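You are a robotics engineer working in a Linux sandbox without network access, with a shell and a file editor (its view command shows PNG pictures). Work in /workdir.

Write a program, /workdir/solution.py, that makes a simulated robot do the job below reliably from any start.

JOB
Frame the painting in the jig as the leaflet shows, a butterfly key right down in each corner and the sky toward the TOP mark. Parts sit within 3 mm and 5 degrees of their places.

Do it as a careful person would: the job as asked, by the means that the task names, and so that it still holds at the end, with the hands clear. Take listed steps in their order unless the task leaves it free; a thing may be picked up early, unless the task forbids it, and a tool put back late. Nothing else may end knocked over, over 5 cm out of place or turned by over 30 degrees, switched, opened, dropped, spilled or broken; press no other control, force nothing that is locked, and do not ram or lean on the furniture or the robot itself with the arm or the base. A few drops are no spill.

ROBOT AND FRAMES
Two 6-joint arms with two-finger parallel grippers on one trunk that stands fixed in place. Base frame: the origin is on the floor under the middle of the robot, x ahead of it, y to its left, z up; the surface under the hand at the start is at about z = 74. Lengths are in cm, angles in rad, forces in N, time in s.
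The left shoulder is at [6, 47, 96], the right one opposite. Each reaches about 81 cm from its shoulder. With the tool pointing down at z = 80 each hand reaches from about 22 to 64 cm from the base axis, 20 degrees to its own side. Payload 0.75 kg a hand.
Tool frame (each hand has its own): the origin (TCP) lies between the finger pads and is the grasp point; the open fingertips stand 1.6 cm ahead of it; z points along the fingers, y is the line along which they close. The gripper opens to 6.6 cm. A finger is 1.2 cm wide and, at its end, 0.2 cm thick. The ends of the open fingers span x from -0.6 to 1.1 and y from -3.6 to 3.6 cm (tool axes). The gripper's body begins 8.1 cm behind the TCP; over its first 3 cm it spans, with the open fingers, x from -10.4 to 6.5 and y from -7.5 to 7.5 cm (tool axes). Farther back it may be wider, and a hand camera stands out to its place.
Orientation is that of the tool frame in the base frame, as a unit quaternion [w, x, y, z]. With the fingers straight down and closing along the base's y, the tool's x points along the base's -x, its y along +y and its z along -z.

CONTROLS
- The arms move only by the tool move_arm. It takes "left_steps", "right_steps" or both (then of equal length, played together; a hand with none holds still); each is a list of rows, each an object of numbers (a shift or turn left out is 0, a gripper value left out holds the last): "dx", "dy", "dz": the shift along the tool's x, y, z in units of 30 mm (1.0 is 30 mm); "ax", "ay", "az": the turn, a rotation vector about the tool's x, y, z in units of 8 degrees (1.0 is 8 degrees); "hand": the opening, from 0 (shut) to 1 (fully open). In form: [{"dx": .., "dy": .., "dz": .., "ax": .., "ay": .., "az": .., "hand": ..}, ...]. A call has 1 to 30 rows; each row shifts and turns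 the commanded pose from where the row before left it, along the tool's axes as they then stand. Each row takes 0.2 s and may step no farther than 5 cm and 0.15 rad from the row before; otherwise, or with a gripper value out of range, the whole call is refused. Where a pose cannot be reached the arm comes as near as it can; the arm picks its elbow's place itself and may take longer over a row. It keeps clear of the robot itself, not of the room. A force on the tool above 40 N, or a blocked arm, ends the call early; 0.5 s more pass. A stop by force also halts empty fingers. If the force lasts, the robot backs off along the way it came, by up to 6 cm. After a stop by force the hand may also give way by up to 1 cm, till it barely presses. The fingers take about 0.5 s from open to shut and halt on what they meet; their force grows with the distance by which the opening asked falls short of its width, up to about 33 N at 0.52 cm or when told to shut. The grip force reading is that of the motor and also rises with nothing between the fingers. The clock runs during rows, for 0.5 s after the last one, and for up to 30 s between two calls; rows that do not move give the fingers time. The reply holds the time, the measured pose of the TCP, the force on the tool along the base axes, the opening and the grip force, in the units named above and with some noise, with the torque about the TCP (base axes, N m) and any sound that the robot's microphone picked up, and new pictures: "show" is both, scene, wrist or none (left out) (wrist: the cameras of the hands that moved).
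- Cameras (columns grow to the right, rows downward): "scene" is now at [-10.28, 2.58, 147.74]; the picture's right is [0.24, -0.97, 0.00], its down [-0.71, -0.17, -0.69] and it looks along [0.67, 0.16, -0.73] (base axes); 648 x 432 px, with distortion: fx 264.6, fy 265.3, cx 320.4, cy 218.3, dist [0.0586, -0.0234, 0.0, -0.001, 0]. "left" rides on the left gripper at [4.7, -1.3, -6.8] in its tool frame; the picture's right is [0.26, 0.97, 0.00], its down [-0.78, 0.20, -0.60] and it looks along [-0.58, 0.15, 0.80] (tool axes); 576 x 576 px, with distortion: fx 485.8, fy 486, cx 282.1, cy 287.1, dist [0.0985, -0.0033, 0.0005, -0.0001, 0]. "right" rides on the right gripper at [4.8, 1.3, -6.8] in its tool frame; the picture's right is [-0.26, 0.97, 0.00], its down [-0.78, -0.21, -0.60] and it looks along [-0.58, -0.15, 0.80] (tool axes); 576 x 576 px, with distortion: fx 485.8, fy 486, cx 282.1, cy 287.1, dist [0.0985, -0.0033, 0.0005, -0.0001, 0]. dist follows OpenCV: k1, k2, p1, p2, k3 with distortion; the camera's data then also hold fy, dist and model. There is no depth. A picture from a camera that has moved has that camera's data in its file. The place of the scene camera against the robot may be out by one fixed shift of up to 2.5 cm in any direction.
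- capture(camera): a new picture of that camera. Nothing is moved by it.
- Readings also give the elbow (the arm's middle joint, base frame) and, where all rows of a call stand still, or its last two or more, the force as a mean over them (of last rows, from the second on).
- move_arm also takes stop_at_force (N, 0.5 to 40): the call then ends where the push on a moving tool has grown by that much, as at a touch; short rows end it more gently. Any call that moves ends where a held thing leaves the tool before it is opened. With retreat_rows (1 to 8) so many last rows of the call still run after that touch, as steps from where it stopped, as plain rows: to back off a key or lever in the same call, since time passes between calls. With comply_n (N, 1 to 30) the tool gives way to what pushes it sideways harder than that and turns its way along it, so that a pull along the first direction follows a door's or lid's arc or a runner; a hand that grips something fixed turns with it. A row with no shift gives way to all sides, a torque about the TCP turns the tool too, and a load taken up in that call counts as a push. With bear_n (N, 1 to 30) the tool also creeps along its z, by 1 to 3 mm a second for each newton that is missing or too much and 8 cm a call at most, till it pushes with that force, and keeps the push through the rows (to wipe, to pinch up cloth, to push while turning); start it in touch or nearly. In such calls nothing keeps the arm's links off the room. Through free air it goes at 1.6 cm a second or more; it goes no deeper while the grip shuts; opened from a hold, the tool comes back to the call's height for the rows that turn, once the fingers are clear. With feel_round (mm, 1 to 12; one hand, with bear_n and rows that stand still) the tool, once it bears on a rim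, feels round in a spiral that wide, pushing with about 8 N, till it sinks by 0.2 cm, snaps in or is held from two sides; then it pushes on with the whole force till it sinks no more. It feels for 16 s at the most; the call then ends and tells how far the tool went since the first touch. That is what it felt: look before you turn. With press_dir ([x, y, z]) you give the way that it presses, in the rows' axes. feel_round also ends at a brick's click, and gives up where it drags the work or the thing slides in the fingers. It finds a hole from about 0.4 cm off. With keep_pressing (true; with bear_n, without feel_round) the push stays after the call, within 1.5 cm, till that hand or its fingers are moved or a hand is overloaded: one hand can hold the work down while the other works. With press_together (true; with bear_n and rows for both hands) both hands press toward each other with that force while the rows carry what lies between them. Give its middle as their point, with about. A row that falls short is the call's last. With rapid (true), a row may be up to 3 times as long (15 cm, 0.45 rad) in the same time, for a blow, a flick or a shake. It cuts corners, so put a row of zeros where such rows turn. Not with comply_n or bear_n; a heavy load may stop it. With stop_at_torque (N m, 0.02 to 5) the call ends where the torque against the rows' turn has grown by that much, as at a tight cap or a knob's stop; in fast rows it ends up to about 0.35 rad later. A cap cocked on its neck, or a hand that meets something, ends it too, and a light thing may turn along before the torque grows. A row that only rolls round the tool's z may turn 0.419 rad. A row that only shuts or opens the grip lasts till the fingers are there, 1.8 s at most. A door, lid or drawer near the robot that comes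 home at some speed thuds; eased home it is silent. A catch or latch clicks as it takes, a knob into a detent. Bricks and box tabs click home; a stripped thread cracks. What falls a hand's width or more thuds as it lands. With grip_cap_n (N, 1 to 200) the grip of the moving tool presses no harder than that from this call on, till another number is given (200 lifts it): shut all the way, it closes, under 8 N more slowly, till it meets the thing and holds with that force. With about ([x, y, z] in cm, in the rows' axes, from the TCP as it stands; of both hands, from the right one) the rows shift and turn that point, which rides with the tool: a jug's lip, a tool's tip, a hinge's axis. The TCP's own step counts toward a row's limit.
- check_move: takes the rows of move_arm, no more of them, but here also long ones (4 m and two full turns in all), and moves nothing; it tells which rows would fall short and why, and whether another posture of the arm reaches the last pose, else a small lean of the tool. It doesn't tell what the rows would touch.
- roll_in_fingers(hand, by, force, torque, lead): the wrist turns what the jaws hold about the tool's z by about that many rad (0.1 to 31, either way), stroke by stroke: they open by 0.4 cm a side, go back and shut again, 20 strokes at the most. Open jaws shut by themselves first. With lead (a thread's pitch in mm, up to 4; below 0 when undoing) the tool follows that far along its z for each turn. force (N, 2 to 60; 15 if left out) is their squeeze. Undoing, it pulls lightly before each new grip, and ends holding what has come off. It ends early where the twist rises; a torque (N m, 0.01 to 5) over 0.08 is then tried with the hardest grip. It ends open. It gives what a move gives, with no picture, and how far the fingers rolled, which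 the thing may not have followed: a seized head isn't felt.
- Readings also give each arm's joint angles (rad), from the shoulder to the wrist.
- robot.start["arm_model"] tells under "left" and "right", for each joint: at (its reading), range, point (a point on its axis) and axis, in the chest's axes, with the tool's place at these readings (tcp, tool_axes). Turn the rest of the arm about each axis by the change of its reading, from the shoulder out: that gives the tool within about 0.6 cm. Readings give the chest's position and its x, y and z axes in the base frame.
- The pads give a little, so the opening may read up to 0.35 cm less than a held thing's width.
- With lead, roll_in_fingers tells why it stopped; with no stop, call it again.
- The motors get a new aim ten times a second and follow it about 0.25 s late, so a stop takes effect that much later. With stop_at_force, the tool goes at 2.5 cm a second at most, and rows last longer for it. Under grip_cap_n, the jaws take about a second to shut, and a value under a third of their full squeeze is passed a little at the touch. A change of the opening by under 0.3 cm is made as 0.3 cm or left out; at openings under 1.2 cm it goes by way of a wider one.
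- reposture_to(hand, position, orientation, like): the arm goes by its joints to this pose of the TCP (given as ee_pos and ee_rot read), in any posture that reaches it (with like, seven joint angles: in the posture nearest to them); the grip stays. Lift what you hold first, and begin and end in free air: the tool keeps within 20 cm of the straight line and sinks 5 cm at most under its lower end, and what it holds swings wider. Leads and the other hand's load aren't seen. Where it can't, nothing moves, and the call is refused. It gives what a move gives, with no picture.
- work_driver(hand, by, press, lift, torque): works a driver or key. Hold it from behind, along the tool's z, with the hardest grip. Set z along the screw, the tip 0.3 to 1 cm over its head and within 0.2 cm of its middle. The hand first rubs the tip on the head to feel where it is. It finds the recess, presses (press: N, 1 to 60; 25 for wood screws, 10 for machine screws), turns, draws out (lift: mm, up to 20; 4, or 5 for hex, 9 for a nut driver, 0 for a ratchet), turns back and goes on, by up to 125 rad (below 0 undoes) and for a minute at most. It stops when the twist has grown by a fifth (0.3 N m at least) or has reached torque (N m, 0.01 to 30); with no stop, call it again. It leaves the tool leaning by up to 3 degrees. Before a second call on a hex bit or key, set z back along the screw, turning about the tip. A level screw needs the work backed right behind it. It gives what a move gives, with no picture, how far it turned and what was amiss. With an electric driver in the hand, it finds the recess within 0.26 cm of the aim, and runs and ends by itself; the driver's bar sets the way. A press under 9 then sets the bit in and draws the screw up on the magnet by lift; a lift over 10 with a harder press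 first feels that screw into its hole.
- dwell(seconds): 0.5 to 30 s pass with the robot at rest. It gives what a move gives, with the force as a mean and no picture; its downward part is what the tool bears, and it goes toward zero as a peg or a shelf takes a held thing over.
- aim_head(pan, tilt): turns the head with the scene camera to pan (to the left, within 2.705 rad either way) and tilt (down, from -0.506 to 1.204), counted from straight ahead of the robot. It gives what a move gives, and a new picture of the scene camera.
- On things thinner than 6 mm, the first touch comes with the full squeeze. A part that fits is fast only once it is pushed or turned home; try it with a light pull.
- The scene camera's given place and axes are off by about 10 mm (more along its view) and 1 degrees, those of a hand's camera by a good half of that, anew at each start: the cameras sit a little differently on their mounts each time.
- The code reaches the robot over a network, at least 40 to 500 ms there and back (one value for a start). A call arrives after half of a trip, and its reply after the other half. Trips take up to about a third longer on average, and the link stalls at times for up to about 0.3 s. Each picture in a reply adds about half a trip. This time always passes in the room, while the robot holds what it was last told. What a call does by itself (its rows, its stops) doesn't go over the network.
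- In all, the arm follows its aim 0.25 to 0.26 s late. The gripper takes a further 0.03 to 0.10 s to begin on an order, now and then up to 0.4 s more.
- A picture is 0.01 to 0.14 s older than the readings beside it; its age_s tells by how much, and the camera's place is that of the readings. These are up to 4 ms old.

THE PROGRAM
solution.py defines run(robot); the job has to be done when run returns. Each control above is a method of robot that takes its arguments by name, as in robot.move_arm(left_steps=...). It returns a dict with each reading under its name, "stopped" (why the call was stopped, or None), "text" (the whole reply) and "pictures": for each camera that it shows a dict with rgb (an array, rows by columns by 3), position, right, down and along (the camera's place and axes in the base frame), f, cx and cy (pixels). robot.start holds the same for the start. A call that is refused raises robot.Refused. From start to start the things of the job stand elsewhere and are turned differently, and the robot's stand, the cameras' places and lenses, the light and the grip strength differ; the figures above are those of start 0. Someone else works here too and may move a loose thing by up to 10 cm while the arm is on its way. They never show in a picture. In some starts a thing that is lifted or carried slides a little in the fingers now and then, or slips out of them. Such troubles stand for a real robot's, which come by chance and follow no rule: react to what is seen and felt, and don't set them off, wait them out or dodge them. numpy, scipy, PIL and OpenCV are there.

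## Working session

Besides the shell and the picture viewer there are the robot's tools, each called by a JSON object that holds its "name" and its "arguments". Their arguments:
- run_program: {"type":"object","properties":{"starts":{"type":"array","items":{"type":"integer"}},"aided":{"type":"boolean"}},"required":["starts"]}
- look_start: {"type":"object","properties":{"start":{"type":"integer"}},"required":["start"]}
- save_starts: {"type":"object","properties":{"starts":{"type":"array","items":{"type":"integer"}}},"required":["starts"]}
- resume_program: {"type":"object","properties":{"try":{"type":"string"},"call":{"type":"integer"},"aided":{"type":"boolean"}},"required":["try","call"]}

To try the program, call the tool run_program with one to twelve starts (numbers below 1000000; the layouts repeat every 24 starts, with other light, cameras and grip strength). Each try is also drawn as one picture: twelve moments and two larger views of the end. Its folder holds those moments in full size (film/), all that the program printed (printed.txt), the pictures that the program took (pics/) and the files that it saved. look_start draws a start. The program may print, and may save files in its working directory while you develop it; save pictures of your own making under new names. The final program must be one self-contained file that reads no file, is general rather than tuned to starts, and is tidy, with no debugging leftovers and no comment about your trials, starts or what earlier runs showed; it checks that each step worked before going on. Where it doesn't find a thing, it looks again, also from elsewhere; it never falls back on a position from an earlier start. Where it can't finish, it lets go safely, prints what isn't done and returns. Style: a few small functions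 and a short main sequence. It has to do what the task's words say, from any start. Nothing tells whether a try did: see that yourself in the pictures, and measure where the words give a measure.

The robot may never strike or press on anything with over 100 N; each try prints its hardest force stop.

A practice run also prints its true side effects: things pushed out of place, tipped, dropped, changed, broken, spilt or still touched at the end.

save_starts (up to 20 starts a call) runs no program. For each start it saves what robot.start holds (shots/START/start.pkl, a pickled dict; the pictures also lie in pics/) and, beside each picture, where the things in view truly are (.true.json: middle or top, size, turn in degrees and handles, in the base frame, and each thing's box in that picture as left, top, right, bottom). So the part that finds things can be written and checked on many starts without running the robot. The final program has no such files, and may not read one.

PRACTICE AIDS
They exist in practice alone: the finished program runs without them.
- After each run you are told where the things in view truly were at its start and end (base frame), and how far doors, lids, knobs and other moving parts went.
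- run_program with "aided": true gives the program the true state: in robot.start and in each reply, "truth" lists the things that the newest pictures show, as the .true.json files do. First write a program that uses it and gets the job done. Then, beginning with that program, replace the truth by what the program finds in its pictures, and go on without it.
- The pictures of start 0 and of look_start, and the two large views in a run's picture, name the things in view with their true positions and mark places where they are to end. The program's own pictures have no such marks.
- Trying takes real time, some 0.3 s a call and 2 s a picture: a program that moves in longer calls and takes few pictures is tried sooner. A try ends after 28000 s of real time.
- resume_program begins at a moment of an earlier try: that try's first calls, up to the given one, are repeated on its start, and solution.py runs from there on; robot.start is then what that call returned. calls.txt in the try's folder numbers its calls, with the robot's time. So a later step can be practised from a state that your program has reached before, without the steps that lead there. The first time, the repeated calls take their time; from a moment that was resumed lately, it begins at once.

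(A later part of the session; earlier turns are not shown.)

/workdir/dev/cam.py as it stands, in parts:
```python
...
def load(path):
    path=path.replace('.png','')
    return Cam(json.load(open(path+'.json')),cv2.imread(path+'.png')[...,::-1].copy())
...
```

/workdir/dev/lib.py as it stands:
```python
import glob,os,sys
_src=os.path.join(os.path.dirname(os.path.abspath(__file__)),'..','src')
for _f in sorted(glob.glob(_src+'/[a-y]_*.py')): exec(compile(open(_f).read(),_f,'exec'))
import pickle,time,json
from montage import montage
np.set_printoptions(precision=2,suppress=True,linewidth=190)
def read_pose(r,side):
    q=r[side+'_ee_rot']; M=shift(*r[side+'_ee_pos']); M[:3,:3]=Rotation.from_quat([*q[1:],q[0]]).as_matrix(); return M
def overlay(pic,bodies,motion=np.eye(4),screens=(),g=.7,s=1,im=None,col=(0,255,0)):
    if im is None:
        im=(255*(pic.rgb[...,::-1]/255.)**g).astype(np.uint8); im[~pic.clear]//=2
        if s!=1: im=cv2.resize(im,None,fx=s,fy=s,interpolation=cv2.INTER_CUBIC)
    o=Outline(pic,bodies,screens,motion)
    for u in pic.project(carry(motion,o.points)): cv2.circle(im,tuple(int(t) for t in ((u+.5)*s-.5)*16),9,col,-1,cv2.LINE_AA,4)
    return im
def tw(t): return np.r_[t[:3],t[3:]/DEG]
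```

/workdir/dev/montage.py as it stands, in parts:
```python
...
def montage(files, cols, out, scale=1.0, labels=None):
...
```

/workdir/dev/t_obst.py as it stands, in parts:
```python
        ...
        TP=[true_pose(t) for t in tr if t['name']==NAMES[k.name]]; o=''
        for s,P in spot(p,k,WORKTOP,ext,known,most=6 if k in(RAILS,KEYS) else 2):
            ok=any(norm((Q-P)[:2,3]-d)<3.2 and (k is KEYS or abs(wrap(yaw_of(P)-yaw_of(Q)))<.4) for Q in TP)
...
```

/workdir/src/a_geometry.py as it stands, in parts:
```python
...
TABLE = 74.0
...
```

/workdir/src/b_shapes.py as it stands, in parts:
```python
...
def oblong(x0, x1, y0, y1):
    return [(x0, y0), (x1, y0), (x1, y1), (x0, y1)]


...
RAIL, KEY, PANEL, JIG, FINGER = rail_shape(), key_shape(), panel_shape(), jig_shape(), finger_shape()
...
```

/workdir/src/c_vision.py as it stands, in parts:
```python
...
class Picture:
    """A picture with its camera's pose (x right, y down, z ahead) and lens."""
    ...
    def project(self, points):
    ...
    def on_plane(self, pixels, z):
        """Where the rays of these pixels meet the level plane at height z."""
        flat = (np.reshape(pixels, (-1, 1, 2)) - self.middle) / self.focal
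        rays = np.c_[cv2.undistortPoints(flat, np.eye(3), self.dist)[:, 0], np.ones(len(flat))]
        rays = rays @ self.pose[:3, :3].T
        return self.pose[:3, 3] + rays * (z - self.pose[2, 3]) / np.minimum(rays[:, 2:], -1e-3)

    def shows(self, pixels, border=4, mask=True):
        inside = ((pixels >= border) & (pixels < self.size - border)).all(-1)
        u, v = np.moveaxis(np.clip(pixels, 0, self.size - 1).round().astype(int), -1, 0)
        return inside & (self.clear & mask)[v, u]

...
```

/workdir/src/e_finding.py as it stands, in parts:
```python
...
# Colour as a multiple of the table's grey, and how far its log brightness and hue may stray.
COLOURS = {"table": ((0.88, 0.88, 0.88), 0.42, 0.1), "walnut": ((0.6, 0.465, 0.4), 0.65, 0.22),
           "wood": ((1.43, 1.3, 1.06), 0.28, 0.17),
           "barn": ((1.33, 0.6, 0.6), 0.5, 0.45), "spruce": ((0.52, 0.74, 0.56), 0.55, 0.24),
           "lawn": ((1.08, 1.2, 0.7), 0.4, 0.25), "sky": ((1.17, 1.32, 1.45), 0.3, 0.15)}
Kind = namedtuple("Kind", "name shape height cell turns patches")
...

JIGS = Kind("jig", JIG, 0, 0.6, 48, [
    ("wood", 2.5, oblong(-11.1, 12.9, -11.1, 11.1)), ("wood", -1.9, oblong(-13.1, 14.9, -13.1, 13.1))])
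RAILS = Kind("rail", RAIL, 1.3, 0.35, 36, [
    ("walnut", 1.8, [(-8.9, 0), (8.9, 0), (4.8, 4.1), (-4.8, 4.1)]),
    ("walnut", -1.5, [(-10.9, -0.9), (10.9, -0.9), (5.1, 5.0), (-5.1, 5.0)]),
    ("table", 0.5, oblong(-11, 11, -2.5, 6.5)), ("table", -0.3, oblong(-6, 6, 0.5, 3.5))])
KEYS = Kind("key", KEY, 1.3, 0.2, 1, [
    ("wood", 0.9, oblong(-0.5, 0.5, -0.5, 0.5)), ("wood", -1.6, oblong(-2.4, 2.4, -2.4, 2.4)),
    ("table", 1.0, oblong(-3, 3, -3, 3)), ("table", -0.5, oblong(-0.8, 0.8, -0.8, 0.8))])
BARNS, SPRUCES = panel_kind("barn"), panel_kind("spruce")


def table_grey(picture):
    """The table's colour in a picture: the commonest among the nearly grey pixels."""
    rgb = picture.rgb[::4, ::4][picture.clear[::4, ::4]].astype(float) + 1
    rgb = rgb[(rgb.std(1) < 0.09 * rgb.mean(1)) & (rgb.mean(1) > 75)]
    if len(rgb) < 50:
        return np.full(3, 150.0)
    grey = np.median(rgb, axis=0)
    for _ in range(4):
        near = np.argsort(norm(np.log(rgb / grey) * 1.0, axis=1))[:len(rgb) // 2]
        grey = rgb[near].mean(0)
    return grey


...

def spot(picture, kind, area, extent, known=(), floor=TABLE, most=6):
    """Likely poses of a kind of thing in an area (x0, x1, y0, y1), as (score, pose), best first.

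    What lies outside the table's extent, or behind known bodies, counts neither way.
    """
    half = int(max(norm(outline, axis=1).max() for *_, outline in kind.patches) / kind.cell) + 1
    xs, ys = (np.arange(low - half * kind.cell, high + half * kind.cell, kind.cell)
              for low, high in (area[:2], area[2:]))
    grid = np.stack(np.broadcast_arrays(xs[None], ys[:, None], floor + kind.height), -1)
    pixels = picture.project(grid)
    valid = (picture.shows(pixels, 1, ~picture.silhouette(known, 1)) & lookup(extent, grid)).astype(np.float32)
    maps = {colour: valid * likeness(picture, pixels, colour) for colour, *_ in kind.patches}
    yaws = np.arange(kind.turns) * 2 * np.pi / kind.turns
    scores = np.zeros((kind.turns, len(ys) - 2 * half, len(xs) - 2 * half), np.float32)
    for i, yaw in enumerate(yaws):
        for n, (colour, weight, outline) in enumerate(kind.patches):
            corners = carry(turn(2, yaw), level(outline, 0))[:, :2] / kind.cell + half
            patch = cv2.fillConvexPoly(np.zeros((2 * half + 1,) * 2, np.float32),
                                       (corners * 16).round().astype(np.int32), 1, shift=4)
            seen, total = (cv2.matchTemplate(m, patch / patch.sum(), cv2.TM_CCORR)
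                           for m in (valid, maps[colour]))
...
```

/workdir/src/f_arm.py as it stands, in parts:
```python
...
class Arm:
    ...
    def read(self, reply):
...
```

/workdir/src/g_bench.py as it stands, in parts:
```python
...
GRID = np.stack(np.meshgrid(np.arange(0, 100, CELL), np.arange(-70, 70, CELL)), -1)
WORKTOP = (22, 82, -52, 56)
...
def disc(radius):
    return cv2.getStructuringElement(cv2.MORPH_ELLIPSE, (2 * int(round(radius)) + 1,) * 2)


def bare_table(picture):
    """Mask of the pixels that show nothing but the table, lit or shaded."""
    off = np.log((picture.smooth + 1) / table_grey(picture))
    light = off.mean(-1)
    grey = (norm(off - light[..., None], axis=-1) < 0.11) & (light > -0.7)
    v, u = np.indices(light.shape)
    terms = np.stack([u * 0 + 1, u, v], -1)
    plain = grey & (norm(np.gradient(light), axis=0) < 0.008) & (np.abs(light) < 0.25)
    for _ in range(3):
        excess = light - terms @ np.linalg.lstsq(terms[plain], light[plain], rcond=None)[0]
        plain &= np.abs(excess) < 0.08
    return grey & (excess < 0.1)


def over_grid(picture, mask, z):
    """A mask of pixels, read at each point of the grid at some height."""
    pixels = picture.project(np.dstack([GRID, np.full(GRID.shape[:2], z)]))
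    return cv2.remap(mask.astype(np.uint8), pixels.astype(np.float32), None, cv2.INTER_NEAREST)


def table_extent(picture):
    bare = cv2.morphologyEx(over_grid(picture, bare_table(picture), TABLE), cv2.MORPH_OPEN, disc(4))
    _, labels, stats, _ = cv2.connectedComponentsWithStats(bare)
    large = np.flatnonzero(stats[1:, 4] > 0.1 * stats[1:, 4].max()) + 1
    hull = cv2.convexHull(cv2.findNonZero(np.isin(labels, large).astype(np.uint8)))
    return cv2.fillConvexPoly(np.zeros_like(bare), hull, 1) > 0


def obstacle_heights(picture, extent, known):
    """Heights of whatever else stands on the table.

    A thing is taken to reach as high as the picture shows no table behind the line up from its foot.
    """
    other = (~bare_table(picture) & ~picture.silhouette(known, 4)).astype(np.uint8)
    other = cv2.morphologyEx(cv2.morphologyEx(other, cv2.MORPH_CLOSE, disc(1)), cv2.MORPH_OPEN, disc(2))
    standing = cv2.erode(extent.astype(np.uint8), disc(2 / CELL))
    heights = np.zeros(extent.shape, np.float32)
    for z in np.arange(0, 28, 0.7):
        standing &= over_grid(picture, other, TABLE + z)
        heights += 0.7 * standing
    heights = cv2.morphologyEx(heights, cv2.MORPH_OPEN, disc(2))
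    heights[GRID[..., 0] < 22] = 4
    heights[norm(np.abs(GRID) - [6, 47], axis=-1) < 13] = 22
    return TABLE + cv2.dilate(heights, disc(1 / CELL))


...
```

View /workdir/dev/m.png

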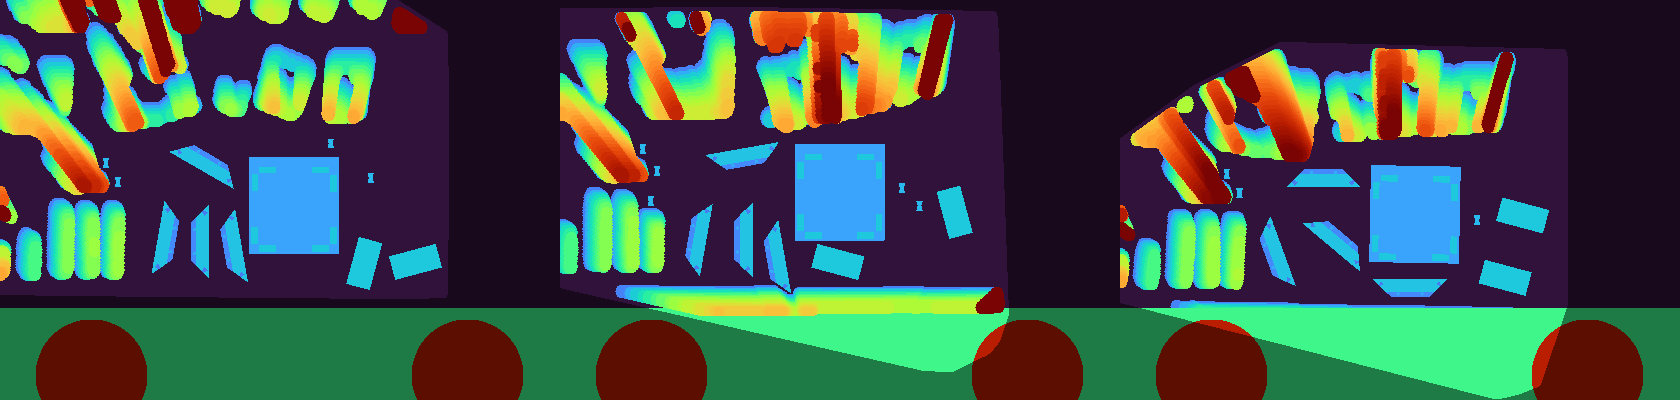

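```bash
cd /workdir && python3 - <<'E'
s=open('src/e_finding.py').read()
a=s.index('COLOURS = '); b=s.index('Kind = ')
s=s[:a]+'''COLOURS = {"walnut": ((0.6, 0.465, 0.4), 0.7, 0.25), "wood": ((1.4, 1.28, 1.05), 0.3, 0.22),
           "barn": ((1.33, 0.6, 0.6), 0.5, 0.45), "spruce": ((0.52, 0.74, 0.56), 0.55, 0.24),
           "lawn": ((1.08, 1.2, 0.7), 0.4, 0.25), "sky": ((1.14, 1.28, 1.4), 0.3, 0.15)}
'''+s[b:]
a=s.index('JIGS = '); b=s.index('BARNS, ')
s=s[:a]+'''JIGS = Kind("jig", JIG, 0, 0.6, 48, [
    ("wood", 2.5, oblong(-11.1, 12.9, -11.1, 11.1)), ("wood", -1.9, oblong(-13.1, 14.9, -13.1, 13.1))])
RAILS = Kind("rail", RAIL, 1.3, 0.35, 36, [
    ("walnut", 1.8, [(-8.9, 0), (8.9, 0), (4.8, 4.1), (-4.8, 4.1)]),
    ("walnut", -1.5, [(-10.9, -0.9), (10.9, -0.9), (5.1, 5.0), (-5.1, 5.0)]),
    ("table", 0.5, oblong(-11, 11, -2.5, 6.5)), ("table", -0.3, oblong(-6, 6, 0.5, 3.5))])
KEYS = Kind("key", KEY, 1.3, 0.2, 1, [
    ("wood", 0.9, oblong(-0.45, 0.45, -0.45, 0.45)), ("wood", -1.5, oblong(-2.4, 2.4, -2.4, 2.4)),
    ("table", 0.5, oblong(-3, 3, -3, 3))])
'''+s[b:]
a=s.index('def table_grey'); b=s.index('def spot')
s=s[:a]+'''def against_table(picture):
    """Log colour of each pixel over the table's, which is taken from the plain grey pixels round it."""
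    colour = np.log(picture.smooth + 1)
    light = colour.mean(-1)
    plain = (norm(colour - light[..., None], axis=-1) < 0.16) & (light > np.log(75)) & picture.clear
    plain &= norm(np.gradient(cv2.GaussianBlur(light, (0, 0), 1.0)), axis=0) < 0.012
    grey = np.median(colour[plain], axis=0) if plain.sum() > 500 else np.full(3, np.log(150), np.float32)
    colour -= grey
    plain &= (np.abs(colour.mean(-1)) < 0.25) & (colour.std(-1) < 0.04)
    weight = cv2.blur(plain.astype(np.float32), (61, 61)) + 0.03
    return colour - cv2.blur(colour * plain[..., None], (61, 61)) / weight[..., None]


def likeness(colours, name):
    """How well (0 to 1) log colours against the table's match a named colour."""
    def match(off, brightness, hue):
        light = off.mean(-1)
        miss = (light / brightness) ** 2 + ((off - light[..., None]) ** 2).sum(-1) / hue ** 2
        return (1 / (1 + miss ** 2)).astype(np.float32)

    table = match(colours, np.where(colours.mean(-1) > 0, 0.14, 0.7), 0.1)
    if name == "table":
        return table
    ratio, brightness, hue = COLOURS[name]
    return (1 - table) * match(colours - np.log(ratio), brightness, hue)


'''+s[b:]
s=s.replace("""    maps = {colour: valid * likeness(picture, pixels, colour) for colour, *_ in kind.patches}
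""","""    colours = cv2.remap(against_table(picture), pixels.astype(np.float32), None, cv2.INTER_LINEAR)
    maps = {colour: valid * likeness(colours, colour) for colour, *_ in kind.patches}
""")
open('src/e_finding.py','w').write(s)
s=open('src/g_bench.py').read()
a=s.index('def bare_table'); b=s.index('def over_grid')
s=s[:a]+'''def bare_table(picture):
    """Mask of the pixels that show the table: the largest grey area with no sharp edge across it."""
    grey = likeness(against_table(picture), "table") > 0.3
    rough = norm(np.gradient(np.log(picture.smooth + 1).mean(-1)), axis=0)
    calm = cv2.morphologyEx((grey & (rough < 0.035)).astype(np.uint8), cv2.MORPH_OPEN, disc(1))
    _, labels, stats, _ = cv2.connectedComponentsWithStats(calm, connectivity=4)
    ahead = labels[picture.on_plane(np.argwhere(calm)[::7, ::-1].astype(float), TABLE)[:, 0].argsort().size * 0 + 0:0]
    return labels, stats


'''+s[b:]
open('src/g_bench.py','w').write(s)
s=open('src/g_bench.py').read()
a=s.index('def bare_table'); b=s.index('def obstacle_heights')
s=s[:a]+'''def over_grid(picture, mask, z):
    """A mask of pixels, read at each point of the grid at some height."""
    pixels = picture.project(np.dstack([GRID, np.full(GRID.shape[:2], z)]))
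    return cv2.remap(mask.astype(np.uint8), pixels.astype(np.float32), None, cv2.INTER_NEAREST)


def bare_table(picture):
    """Mask of the pixels that show the table: large grey areas with no sharp edge across them."""
    grey = likeness(against_table(picture), "table") > 0.3
    rough = norm(np.gradient(np.log(picture.smooth + 1).mean(-1)), axis=0)
    calm = cv2.morphologyEx((grey & (rough < 0.035)).astype(np.uint8), cv2.MORPH_OPEN, disc(1))
    _, labels, stats, _ = cv2.connectedComponentsWithStats(calm, connectivity=4)
    large = np.isin(labels, 1 + np.flatnonzero(stats[1:, 4] > 2000))
    return cv2.dilate(large.astype(np.uint8), disc(3)) > 0


def table_extent(picture):
    bare = over_grid(picture, bare_table(picture), TABLE) * (GRID[..., 0] > 22)
    _, labels, stats, _ = cv2.connectedComponentsWithStats(bare)
    large = np.isin(labels, 1 + np.flatnonzero(stats[1:, 4] > 0.15 * stats[1:, 4].max()))
    hull = cv2.convexHull(cv2.findNonZero(large.astype(np.uint8)))
    return cv2.erode(cv2.fillConvexPoly(np.zeros_like(bare), hull, 1), disc(2)) > 0


'''+s[b:]
s=s.replace("cv2.morphologyEx(cv2.morphologyEx(other, cv2.MORPH_CLOSE, disc(1)), cv2.MORPH_OPEN, disc(2))","cv2.morphologyEx(other, cv2.MORPH_OPEN, disc(2))")
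open('src/g_bench.py','w').write(s)
E
cd dev; python3 t_obst.py
```

```text
1 b -33 -29 |s -22 -19 |r -97 -90 -66 -55 -54 -50 |k -70 -66 -66 -64 -64 -61
2 b +78 -41 |s +71 -22 |r +98 +95 +86 +67 -64 +57 |k +95 -75 +70 -69 -68 -62
3 b -44 -35 |s +67 -32 |r +96 +92 +86 +85 -59 +55 |k -77 -68 -68 -67 +66 -64
0 b -32 -31 |s -24 -19 |r -99 -84 -79 -72 -65 -62 |k -75 -66 -60 -59 -58 -57
1 b -32 -29 |s -17 -16 |r -101 -95 -95 -64 -57 -52 |k -77 -73 -67 -64 -62 -60
2 b -30 -29 |s -18 -18 |r -91 -88 +87 -82 -71 -69 |k -70 -67 -65 -65 -61 -58
3 b -35 -35 |s -31 -22 |r +95 +91 +88 +82 +54 -53 |k -72 -70 -66 -66 -64 -63
4 b -32 -32 |s -19 -19 |r +93 +76 -66 +61 -61 -56 |k -103 -79 -70 -69 -68 -66
5 b -39 -36 |s +61 -36 |r +102 +100 +74 +71 -58 +57 |k -74 -67 -65 -63 -62 +61
6 b -32 -30 |s -19 -18 |r -88 -84 -73 -61 -57 -55 |k -70 -70 -69 -66 -65 -62
7 b -38 -37 |s -24 -20 |r -93 -91 -66 -62 -56 -53 |k -79 -75 -72 -72 -70 -66
8 b +52 -29 |s -20 -18 |r +101 +101 +87 +71 +58 -57 |k -72 -66 -62 -61 -61 -59
9 b -29 -28 |s -17 -17 |r -100 -96 -85 -77 -73 -63 |k -70 -65 -63 -61 -58 -57
10 b +63 -48 |s +61 -36 |r +103 +90 +89 +83 +62 -60 |k -73 -73 -66 -66 -65 -64
11 b -32 -31 |s -18 -17 |r -98 -89 -61 -55 -54 -52 |k -77 -71 -64 -62 -62 -61
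12 b +86 -45 |s +73 -24 |r +101 +91 +91 +79 -67 -65 |k -68 +66 -58 -57 -57 -56
13 b -31 -31 |s -17 -17 |r -92 -85 +84 -67 -65 -63 |k -73 -66 -64 -62 -57 -57
14 b +84 -41 |s +71 -23 |r +100 +95 +90 +83 -52 -51 |k +108 +93 -66 -65 -65 -63
15 b -62 -54 |s +66 -37 |r +105 +97 +96 +82 -58 -56 |k -66 -63 -62 -62 -60 -56
16 b +72 -51 |s +59 -31 |r +105 +80 +79 +62 +59 +58 |k -67 -67 -64 -56 -56 -55
17 b +74 -45 |s +73 -27 |r +101 +99 +87 +71 -65 -60 |k -69 -69 -62 -60 -60 +59
18 b -57 -42 |s +73 -32 |r +97 +94 +74 +67 -65 -60 |k +87 -75 -72 -71 -67 -67
19 b -39 -38 |s -19 -19 |r +88 +88 +85 +76 -61 -58 |k -72 -68 -67 -63 -62 -60
20 b +80 -40 |s +69 -24 |r +93 +86 +73 -73 -66 -62 |k +105 +97 +97 +88 -72 -64
21 b +64 -45 |s +74 -24 |r +101 +94 +85 +81 -60 +59 |k +100 +83 -71 +71 -68 -64
22 b -33 -31 |s -20 -18 |r +103 +82 +80 +77 -60 -58 |k -77 -69 -67 -67 -64 -60
23 b -31 -31 |s -18 -17 |r -89 -67 -59 -49 -47 -45 |k -66 -64 -63 -63 -62 -58
```

View /workdir/dev/m.png

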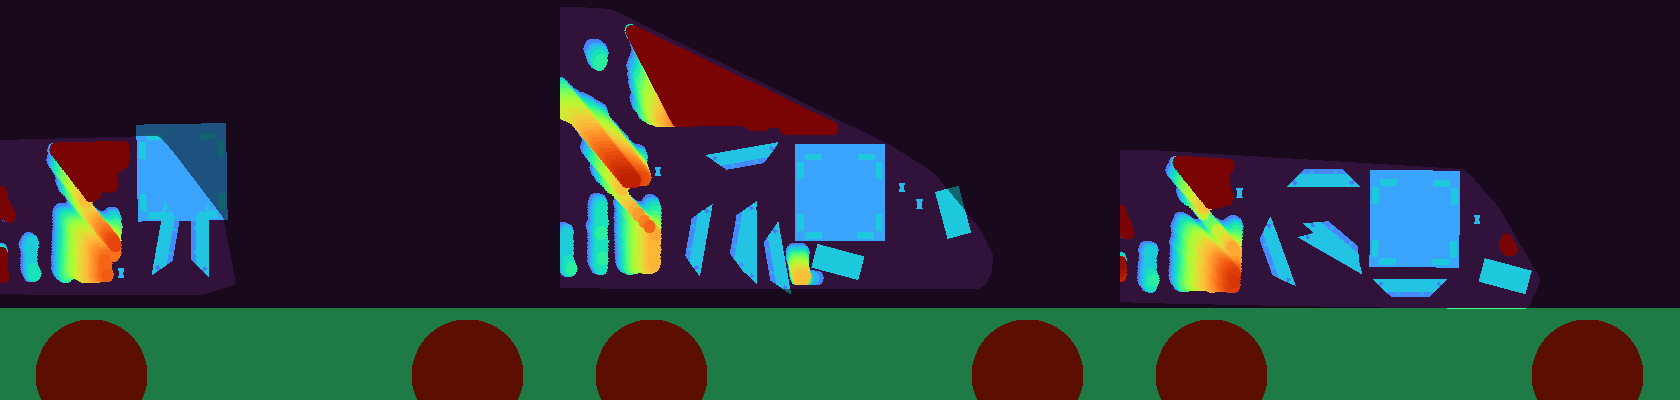

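```bash
cd /workdir && python3 - <<'E'
s=open('src/e_finding.py').read()
a=s.index('def against_table'); b=s.index('def likeness')
s=s[:a]+'''def against_table(picture):
    """Log colour of each pixel over the table's, which is taken from the plain grey pixels round it."""
    colour = np.log(picture.smooth + 1)
    small = cv2.resize(colour, None, fx=0.25, fy=0.25, interpolation=cv2.INTER_AREA)
    light = small.mean(-1)
    pixels = np.stack(np.indices(light.shape)[::-1], -1) * 4 + 1.5
    x, y, _ = picture.on_plane(pixels, TABLE).T.reshape(3, *light.shape)
    plain = (small.std(-1) < 0.085) & (light > np.log(70)) & (norm(np.gradient(light), axis=0) < 0.035)
    plain &= picture.shows(pixels, 0) & (np.abs(x - 50) < 25) & (np.abs(y - 5) < 50)
    grey = np.median(small[plain], axis=0) if plain.sum() > 30 else np.full(3, np.log(150), np.float32)
    small -= grey
    plain &= (np.abs(small.mean(-1)) < 0.25) & (small.std(-1) < 0.035)
    weight = cv2.GaussianBlur(plain.astype(np.float32), (0, 0), 7)[..., None] + 0.005
    drift = cv2.GaussianBlur(small * plain[..., None], (0, 0), 7) / weight
    return colour - grey - cv2.resize(drift, colour.shape[1::-1])


'''+s[b:]
open('src/e_finding.py','w').write(s)
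E
cd dev; cat > t_cls.py <<'E'
from t_spot import *
ims=[]
for f in ('007_start1','007_start3'):
    L=pickle.load(open(f'../runs/{f}/log.pkl','rb')); r=[r for r in L if r['tag']=='scene'][0]; p=Picture(r['pictures']['scene'])
    C=against_table(p); c=(slice(90,330),slice(130,500))
    im=np.dstack([likeness(C,n) for n in ('table','wood','walnut')])*255
    b=p.rgb[...,::-1].copy(); b[bare_table(p)]//=3
    ims+=[im[c].astype(np.uint8),b[c]]
montage(ims,2,'m.png',2)
E
python3 t_cls.py
```

```text
(no output)
```

View /workdir/dev/m.png

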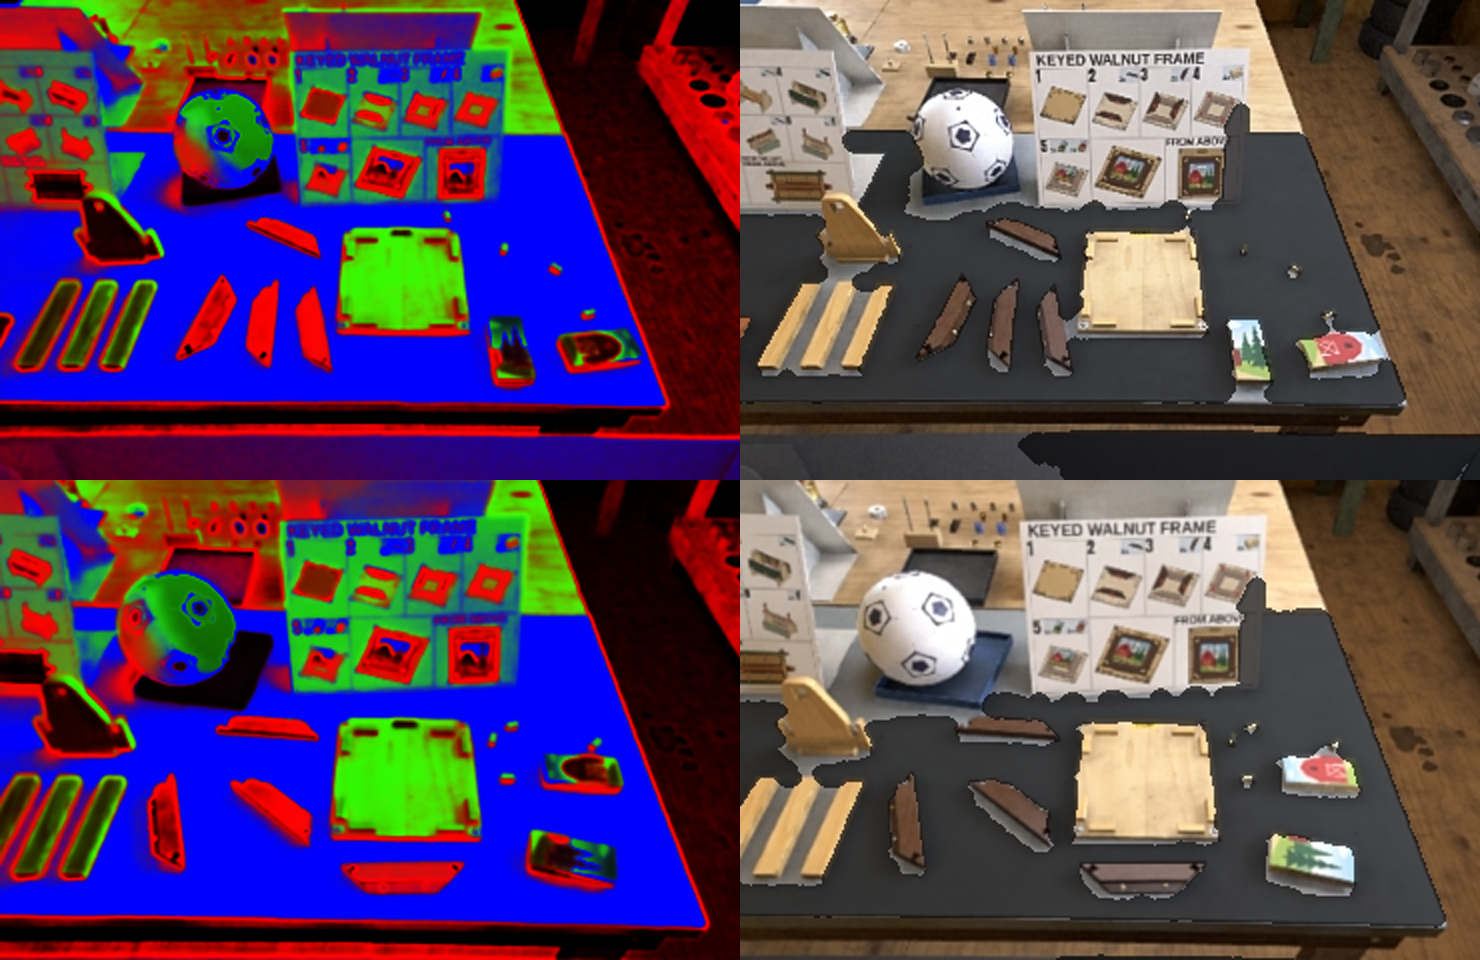

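```bash
cd /workdir && python3 - <<'E'
s=open('src/g_bench.py').read()
a=s.index('def bare_table'); b=s.index('def table_extent')
s=s[:a]+'''def large_patches(mask, least):
    _, labels, stats, _ = cv2.connectedComponentsWithStats(mask.astype(np.uint8), connectivity=4)
    return np.isin(labels, 1 + np.flatnonzero(stats[1:, 4] > least))


def bare_table(picture):
    """Mask of the pixels of the scene picture that show the table."""
    grey = (likeness(against_table(picture), "table") > 0.62).astype(np.uint8)
    return large_patches(cv2.morphologyEx(grey, cv2.MORPH_OPEN, disc(1)), 1000)


'''+s[b:]
s=s.replace("""    _, labels, stats, _ = cv2.connectedComponentsWithStats(bare)
    large = np.isin(labels, 1 + np.flatnonzero(stats[1:, 4] > 0.15 * stats[1:, 4].max()))
    hull = cv2.convexHull(cv2.findNonZero(large.astype(np.uint8)))
    return cv2.erode(cv2.fillConvexPoly(np.zeros_like(bare), hull, 1), disc(2)) > 0
""","""    hull = cv2.convexHull(cv2.findNonZero(large_patches(bare, 0.2 * bare.sum()).astype(np.uint8)))
    return cv2.fillConvexPoly(np.zeros_like(bare), hull, 1) > 0
""")
s=s.replace("other = cv2.morphologyEx(other, cv2.MORPH_OPEN, disc(2))","other = large_patches(cv2.morphologyEx(other, cv2.MORPH_OPEN, disc(2)), 170)")
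open('src/g_bench.py','w').write(s)
s=open('src/e_finding.py').read()
a=s.index('KEYS = '); b=s.index('BARNS, ')
s=s[:a]+'''KEYS = Kind("key", KEY, 1.3, 0.2, 1, [
    ("wood", 0.7, oblong(-0.4, 0.4, -0.4, 0.4)), ("wood", -1.2, oblong(-2.6, 2.6, -2.6, 2.6)),
    ("table", 0.7, oblong(-3, 3, -3, 3)), ("table", -0.7, oblong(-0.7, 0.7, -0.7, 0.7))])
'''+s[b:]
open('src/e_finding.py','w').write(s)
s=open('dev/t_obst.py').read()
s=s.replace("""        for s,P in spot(p,k,WORKTOP,ext,known""","""        if k is KEYS: H=obstacle_heights(p,ext,known); ext2=ext&(H<74.5)
        for s,P in spot(p,k,WORKTOP,ext2 if k is KEYS else ext,known""")
open('dev/t_obst.py','w').write(s)
E
cd dev; python3 t_obst.py
```

```text
1 b +80 -40 |s +66 -24 |r +102 +99 +94 +88 -60 -59 |k +83 +74 +72 +62 -55 -41
2 b +86 -41 |s +72 -21 |r +96 +91 +79 -68 +66 +65 |k +94 +82 +81 -49 +47 -45
3 b +77 -37 |s +64 -21 |r +96 +95 +85 +83 -62 -56 |k +75 +74 +68 +67 -55 -45
0 b +84 -43 |s +71 -24 |r +98 +97 +78 +68 +62 +60 |k +83 +74 -55 -52 -41 -37
1 b +78 -37 |s +64 -23 |r +101 +98 +93 +90 -66 +56 |k +66 +65 -51 -50 -49 +49
2 b +84 -40 |s +71 -21 |r +97 +92 +80 -65 -60 -59 |k +83 +68 -62 +60 +57 -47
3 b +75 -36 |s +62 -24 |r +98 +94 +85 +81 +54 -54 |k +80 -56 -53 +52 -45 -41
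4 b +86 -42 |s +73 -22 |r +90 +72 -67 -63 +56 -55 |k +89 +87 -61 -60 -56 -52
5 b +88 -40 |s +67 -23 |r +99 +98 +72 +69 -59 -58 |k +93 +86 +75 +66 -57 -46
6 b +84 -41 |s +68 -22 |r +97 +97 +77 +72 -59 -58 |k +97 +96 +93 -60 -53 -48
7 b +80 -38 |s +67 -21 |r +98 +94 +83 +72 -63 -56 |k +85 +84 +81 +73 -60 -57
8 b +87 -42 |s +68 -23 |r +100 +100 +86 +69 -61 -57 |k +75 +72 +66 +63 -50 -41
9 b +77 -38 |s +67 -22 |r +100 +95 +94 +88 -60 -58 |k +77 +71 +67 -55 -49 -43
10 b +87 -44 |s +73 -24 |r +103 +93 +85 +83 -64 +62 |k +87 +64 -55 +53 -49 +48
11 b +75 -38 |s +56 -24 |r +100 +96 +93 +89 -65 -55 |k +62 -50 -40 -39 +38 -37
12 b +89 -44 |s +73 -23 |r +100 +89 +85 +70 -68 -66 |k +86 +84 +83 +82 -66 -48
13 b +86 -41 |s +71 -23 |r +94 +89 +81 +76 -62 -57 |k +95 +89 +88 +86 -59 -51
14 b +86 -43 |s +72 -23 |r +100 +94 +88 +79 -56 -53 |k +92 +83 -48 -46 -41 -37
15 b +83 -41 |s +67 -24 |r +105 +99 +89 +73 -65 -61 |k +83 +78 +62 +51 -42 -40
16 b +76 -35 |s +63 -21 |r +105 +84 +78 +77 +62 +60 |k -57 -56 +54 +53 -52 +52
17 b +87 -42 |s +72 -23 |r +100 +98 +83 +71 -66 -59 |k +102 +97 +97 -57 -46 -45
18 b +87 -41 |s +74 -22 |r +95 +93 +72 +71 -63 +63 |k +89 +83 +78 -68 -60 -59
19 b +85 -40 |s +67 -25 |r +86 +85 +85 +66 -60 -60 |k +85 +83 +74 -56 -51 -49
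20 b +85 -40 |s +68 -24 |r +93 +84 +73 -73 -66 -56 |k +96 +88 -77 +53 -52 -50
21 b +91 -43 |s +73 -24 |r +100 +90 +80 +74 -61 +59 |k +99 +98 +86 -52 -50 -44
22 b +79 -38 |s +70 -21 |r +102 +81 +80 +74 +58 -57 |k +94 +92 -52 -45 -43 -42
23 b +87 -43 |s +69 -22 |r +102 +95 +93 -60 -59 -57 |k +85 +74 +52 -52 -49 -42
```

View /workdir/dev/m.png

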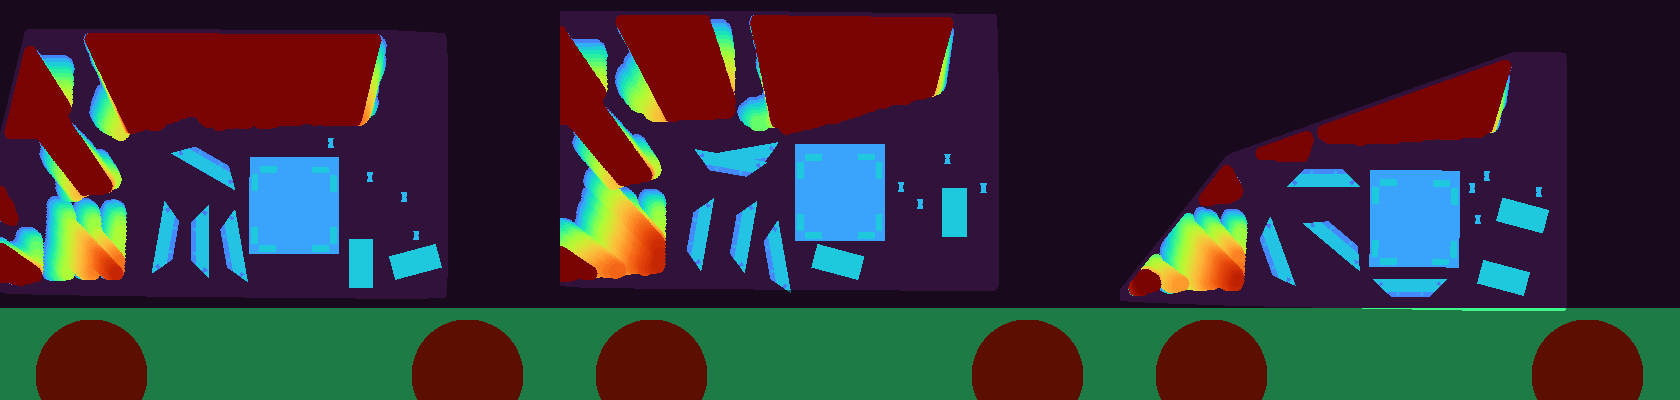

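```bash
cd /workdir; ls -la . src dev runs; wc -l src/*.py
```

```text
.:
total 60
drwxr-xr-x  8 agent agent  4096 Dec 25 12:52 .
drwxr-xr-x 22 root  root   4096 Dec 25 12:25 ..
drwxr-xr-x  2 agent agent  4096 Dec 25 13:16 dev
drwxr-xr-x  2 agent agent  4096 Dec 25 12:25 pics
drwxr-xr-x 10 agent agent  4096 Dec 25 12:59 runs
drwxr-xr-x 26 agent agent  4096 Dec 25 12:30 shots
-rw-r--r--  1 agent agent 25286 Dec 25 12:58 solution.py
drwxr-xr-x  2 agent agent  4096 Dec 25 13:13 src
drwxr-xr-x  3 agent agent  4096 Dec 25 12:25 start0

dev:
total 22824
drwxr-xr-x 2 agent agent     4096 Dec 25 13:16 .
drwxr-xr-x 8 agent agent     4096 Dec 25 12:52 ..
-rw-r--r-- 1 agent agent     1720 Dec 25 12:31 base.py
-rw-r--r-- 1 agent agent      330 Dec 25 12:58 build.py
-rw-r--r-- 1 agent agent     1377 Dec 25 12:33 cam.py
-rw-r--r-- 1 agent agent      671 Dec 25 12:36 crop.py
-rw-r--r-- 1 agent agent     1430 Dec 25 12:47 fing.py
-rw-r--r-- 1 agent agent     3368 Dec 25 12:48 fing2.py
-rw-r--r-- 1 agent agent 11539367 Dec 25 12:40 jig.pkl
-rw-r--r-- 1 agent agent     1274 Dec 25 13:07 jigs.pkl
-rw-r--r-- 1 agent agent     1590 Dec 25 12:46 kin.py
-rw-r--r-- 1 agent agent      926 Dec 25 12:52 lib.py
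-rw-r--r-- 1 agent agent    80261 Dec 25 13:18 m.png
-rw-r--r-- 1 agent agent  3104235 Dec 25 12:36 m2.png
-rw-r--r-- 1 agent agent     7714 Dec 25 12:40 meas.py
-rw-r--r-- 1 agent agent      830 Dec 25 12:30 montage.py
-rw-r--r-- 1 agent agent  8382582 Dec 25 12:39 rail.pkl
-rw-r--r-- 1 agent agent      441 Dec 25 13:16 t_cls.py
-rw-r--r-- 1 agent agent     1926 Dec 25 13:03 t_col.py
-rw-r--r-- 1 agent agent      547 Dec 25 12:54 t_gap.py
-rw-r--r-- 1 agent agent      562 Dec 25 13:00 t_ident.py
-rw-r--r-- 1 agent agent     1139 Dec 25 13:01 t_ident2.py
-rw-r--r-- 1 agent agent     1442 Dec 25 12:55 t_jig.py
-rw-r--r-- 1 agent agent     1108 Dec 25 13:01 t_kin.py
-rw-r--r-- 1 agent agent      680 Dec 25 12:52 t_mount.py
-rw-r--r-- 1 agent agent     1502 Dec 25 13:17 t_obst.py
-rw-r--r-- 1 agent agent     1212 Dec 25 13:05 t_spot.py
-rw-r--r-- 1 agent agent     1264 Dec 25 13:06 t_spot2.py
-rw-r--r-- 1 agent agent      475 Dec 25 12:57 t_step.py
-rw-r--r-- 1 agent agent      677 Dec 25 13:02 t_top.py
-rw-r--r-- 1 agent agent   141040 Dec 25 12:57 views.pkl
-rw-r--r-- 1 agent agent     2918 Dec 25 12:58 x_ident.py

runs:
total 40
drwxr-xr-x 10 agent agent 4096 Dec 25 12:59 .
drwxr-xr-x  8 agent agent 4096 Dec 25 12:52 ..
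drwxr-xr-x  3 agent agent 4096 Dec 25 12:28 002_start1
drwxr-xr-x  4 agent agent 4096 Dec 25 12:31 004_start0
drwxr-xr-x  4 agent agent 4096 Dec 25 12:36 005_start12
drwxr-xr-x  4 agent agent 4096 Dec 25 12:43 006_start12
drwxr-xr-x  4 agent agent 4096 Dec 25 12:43 006_start36
drwxr-xr-x  4 agent agent 4096 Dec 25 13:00 007_start1
drwxr-xr-x  4 agent agent 4096 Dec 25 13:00 007_start2
drwxr-xr-x  4 agent agent 4096 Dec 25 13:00 007_start3

src:
total 60
drwxr-xr-x 2 agent agent  4096 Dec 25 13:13 .
drwxr-xr-x 8 agent agent  4096 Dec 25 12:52 ..
-rw-r--r-- 1 agent agent  2288 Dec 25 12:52 a_geometry.py
-rw-r--r-- 1 agent agent  6554 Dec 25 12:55 b_shapes.py
-rw-r--r-- 1 agent agent 11237 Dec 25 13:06 c_vision.py
-rw-r--r-- 1 agent agent  2966 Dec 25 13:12 d_kinematics.py
-rw-r--r-- 1 agent agent  5108 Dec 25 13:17 e_finding.py
-rw-r--r-- 1 agent agent  9518 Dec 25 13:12 f_arm.py
-rw-r--r-- 1 agent agent  3182 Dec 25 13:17 g_bench.py
   76 src/a_geometry.py
  149 src/b_shapes.py
  215 src/c_vision.py
   66 src/d_kinematics.py
   90 src/e_finding.py
  194 src/f_arm.py
   75 src/g_bench.py
  865 total
```

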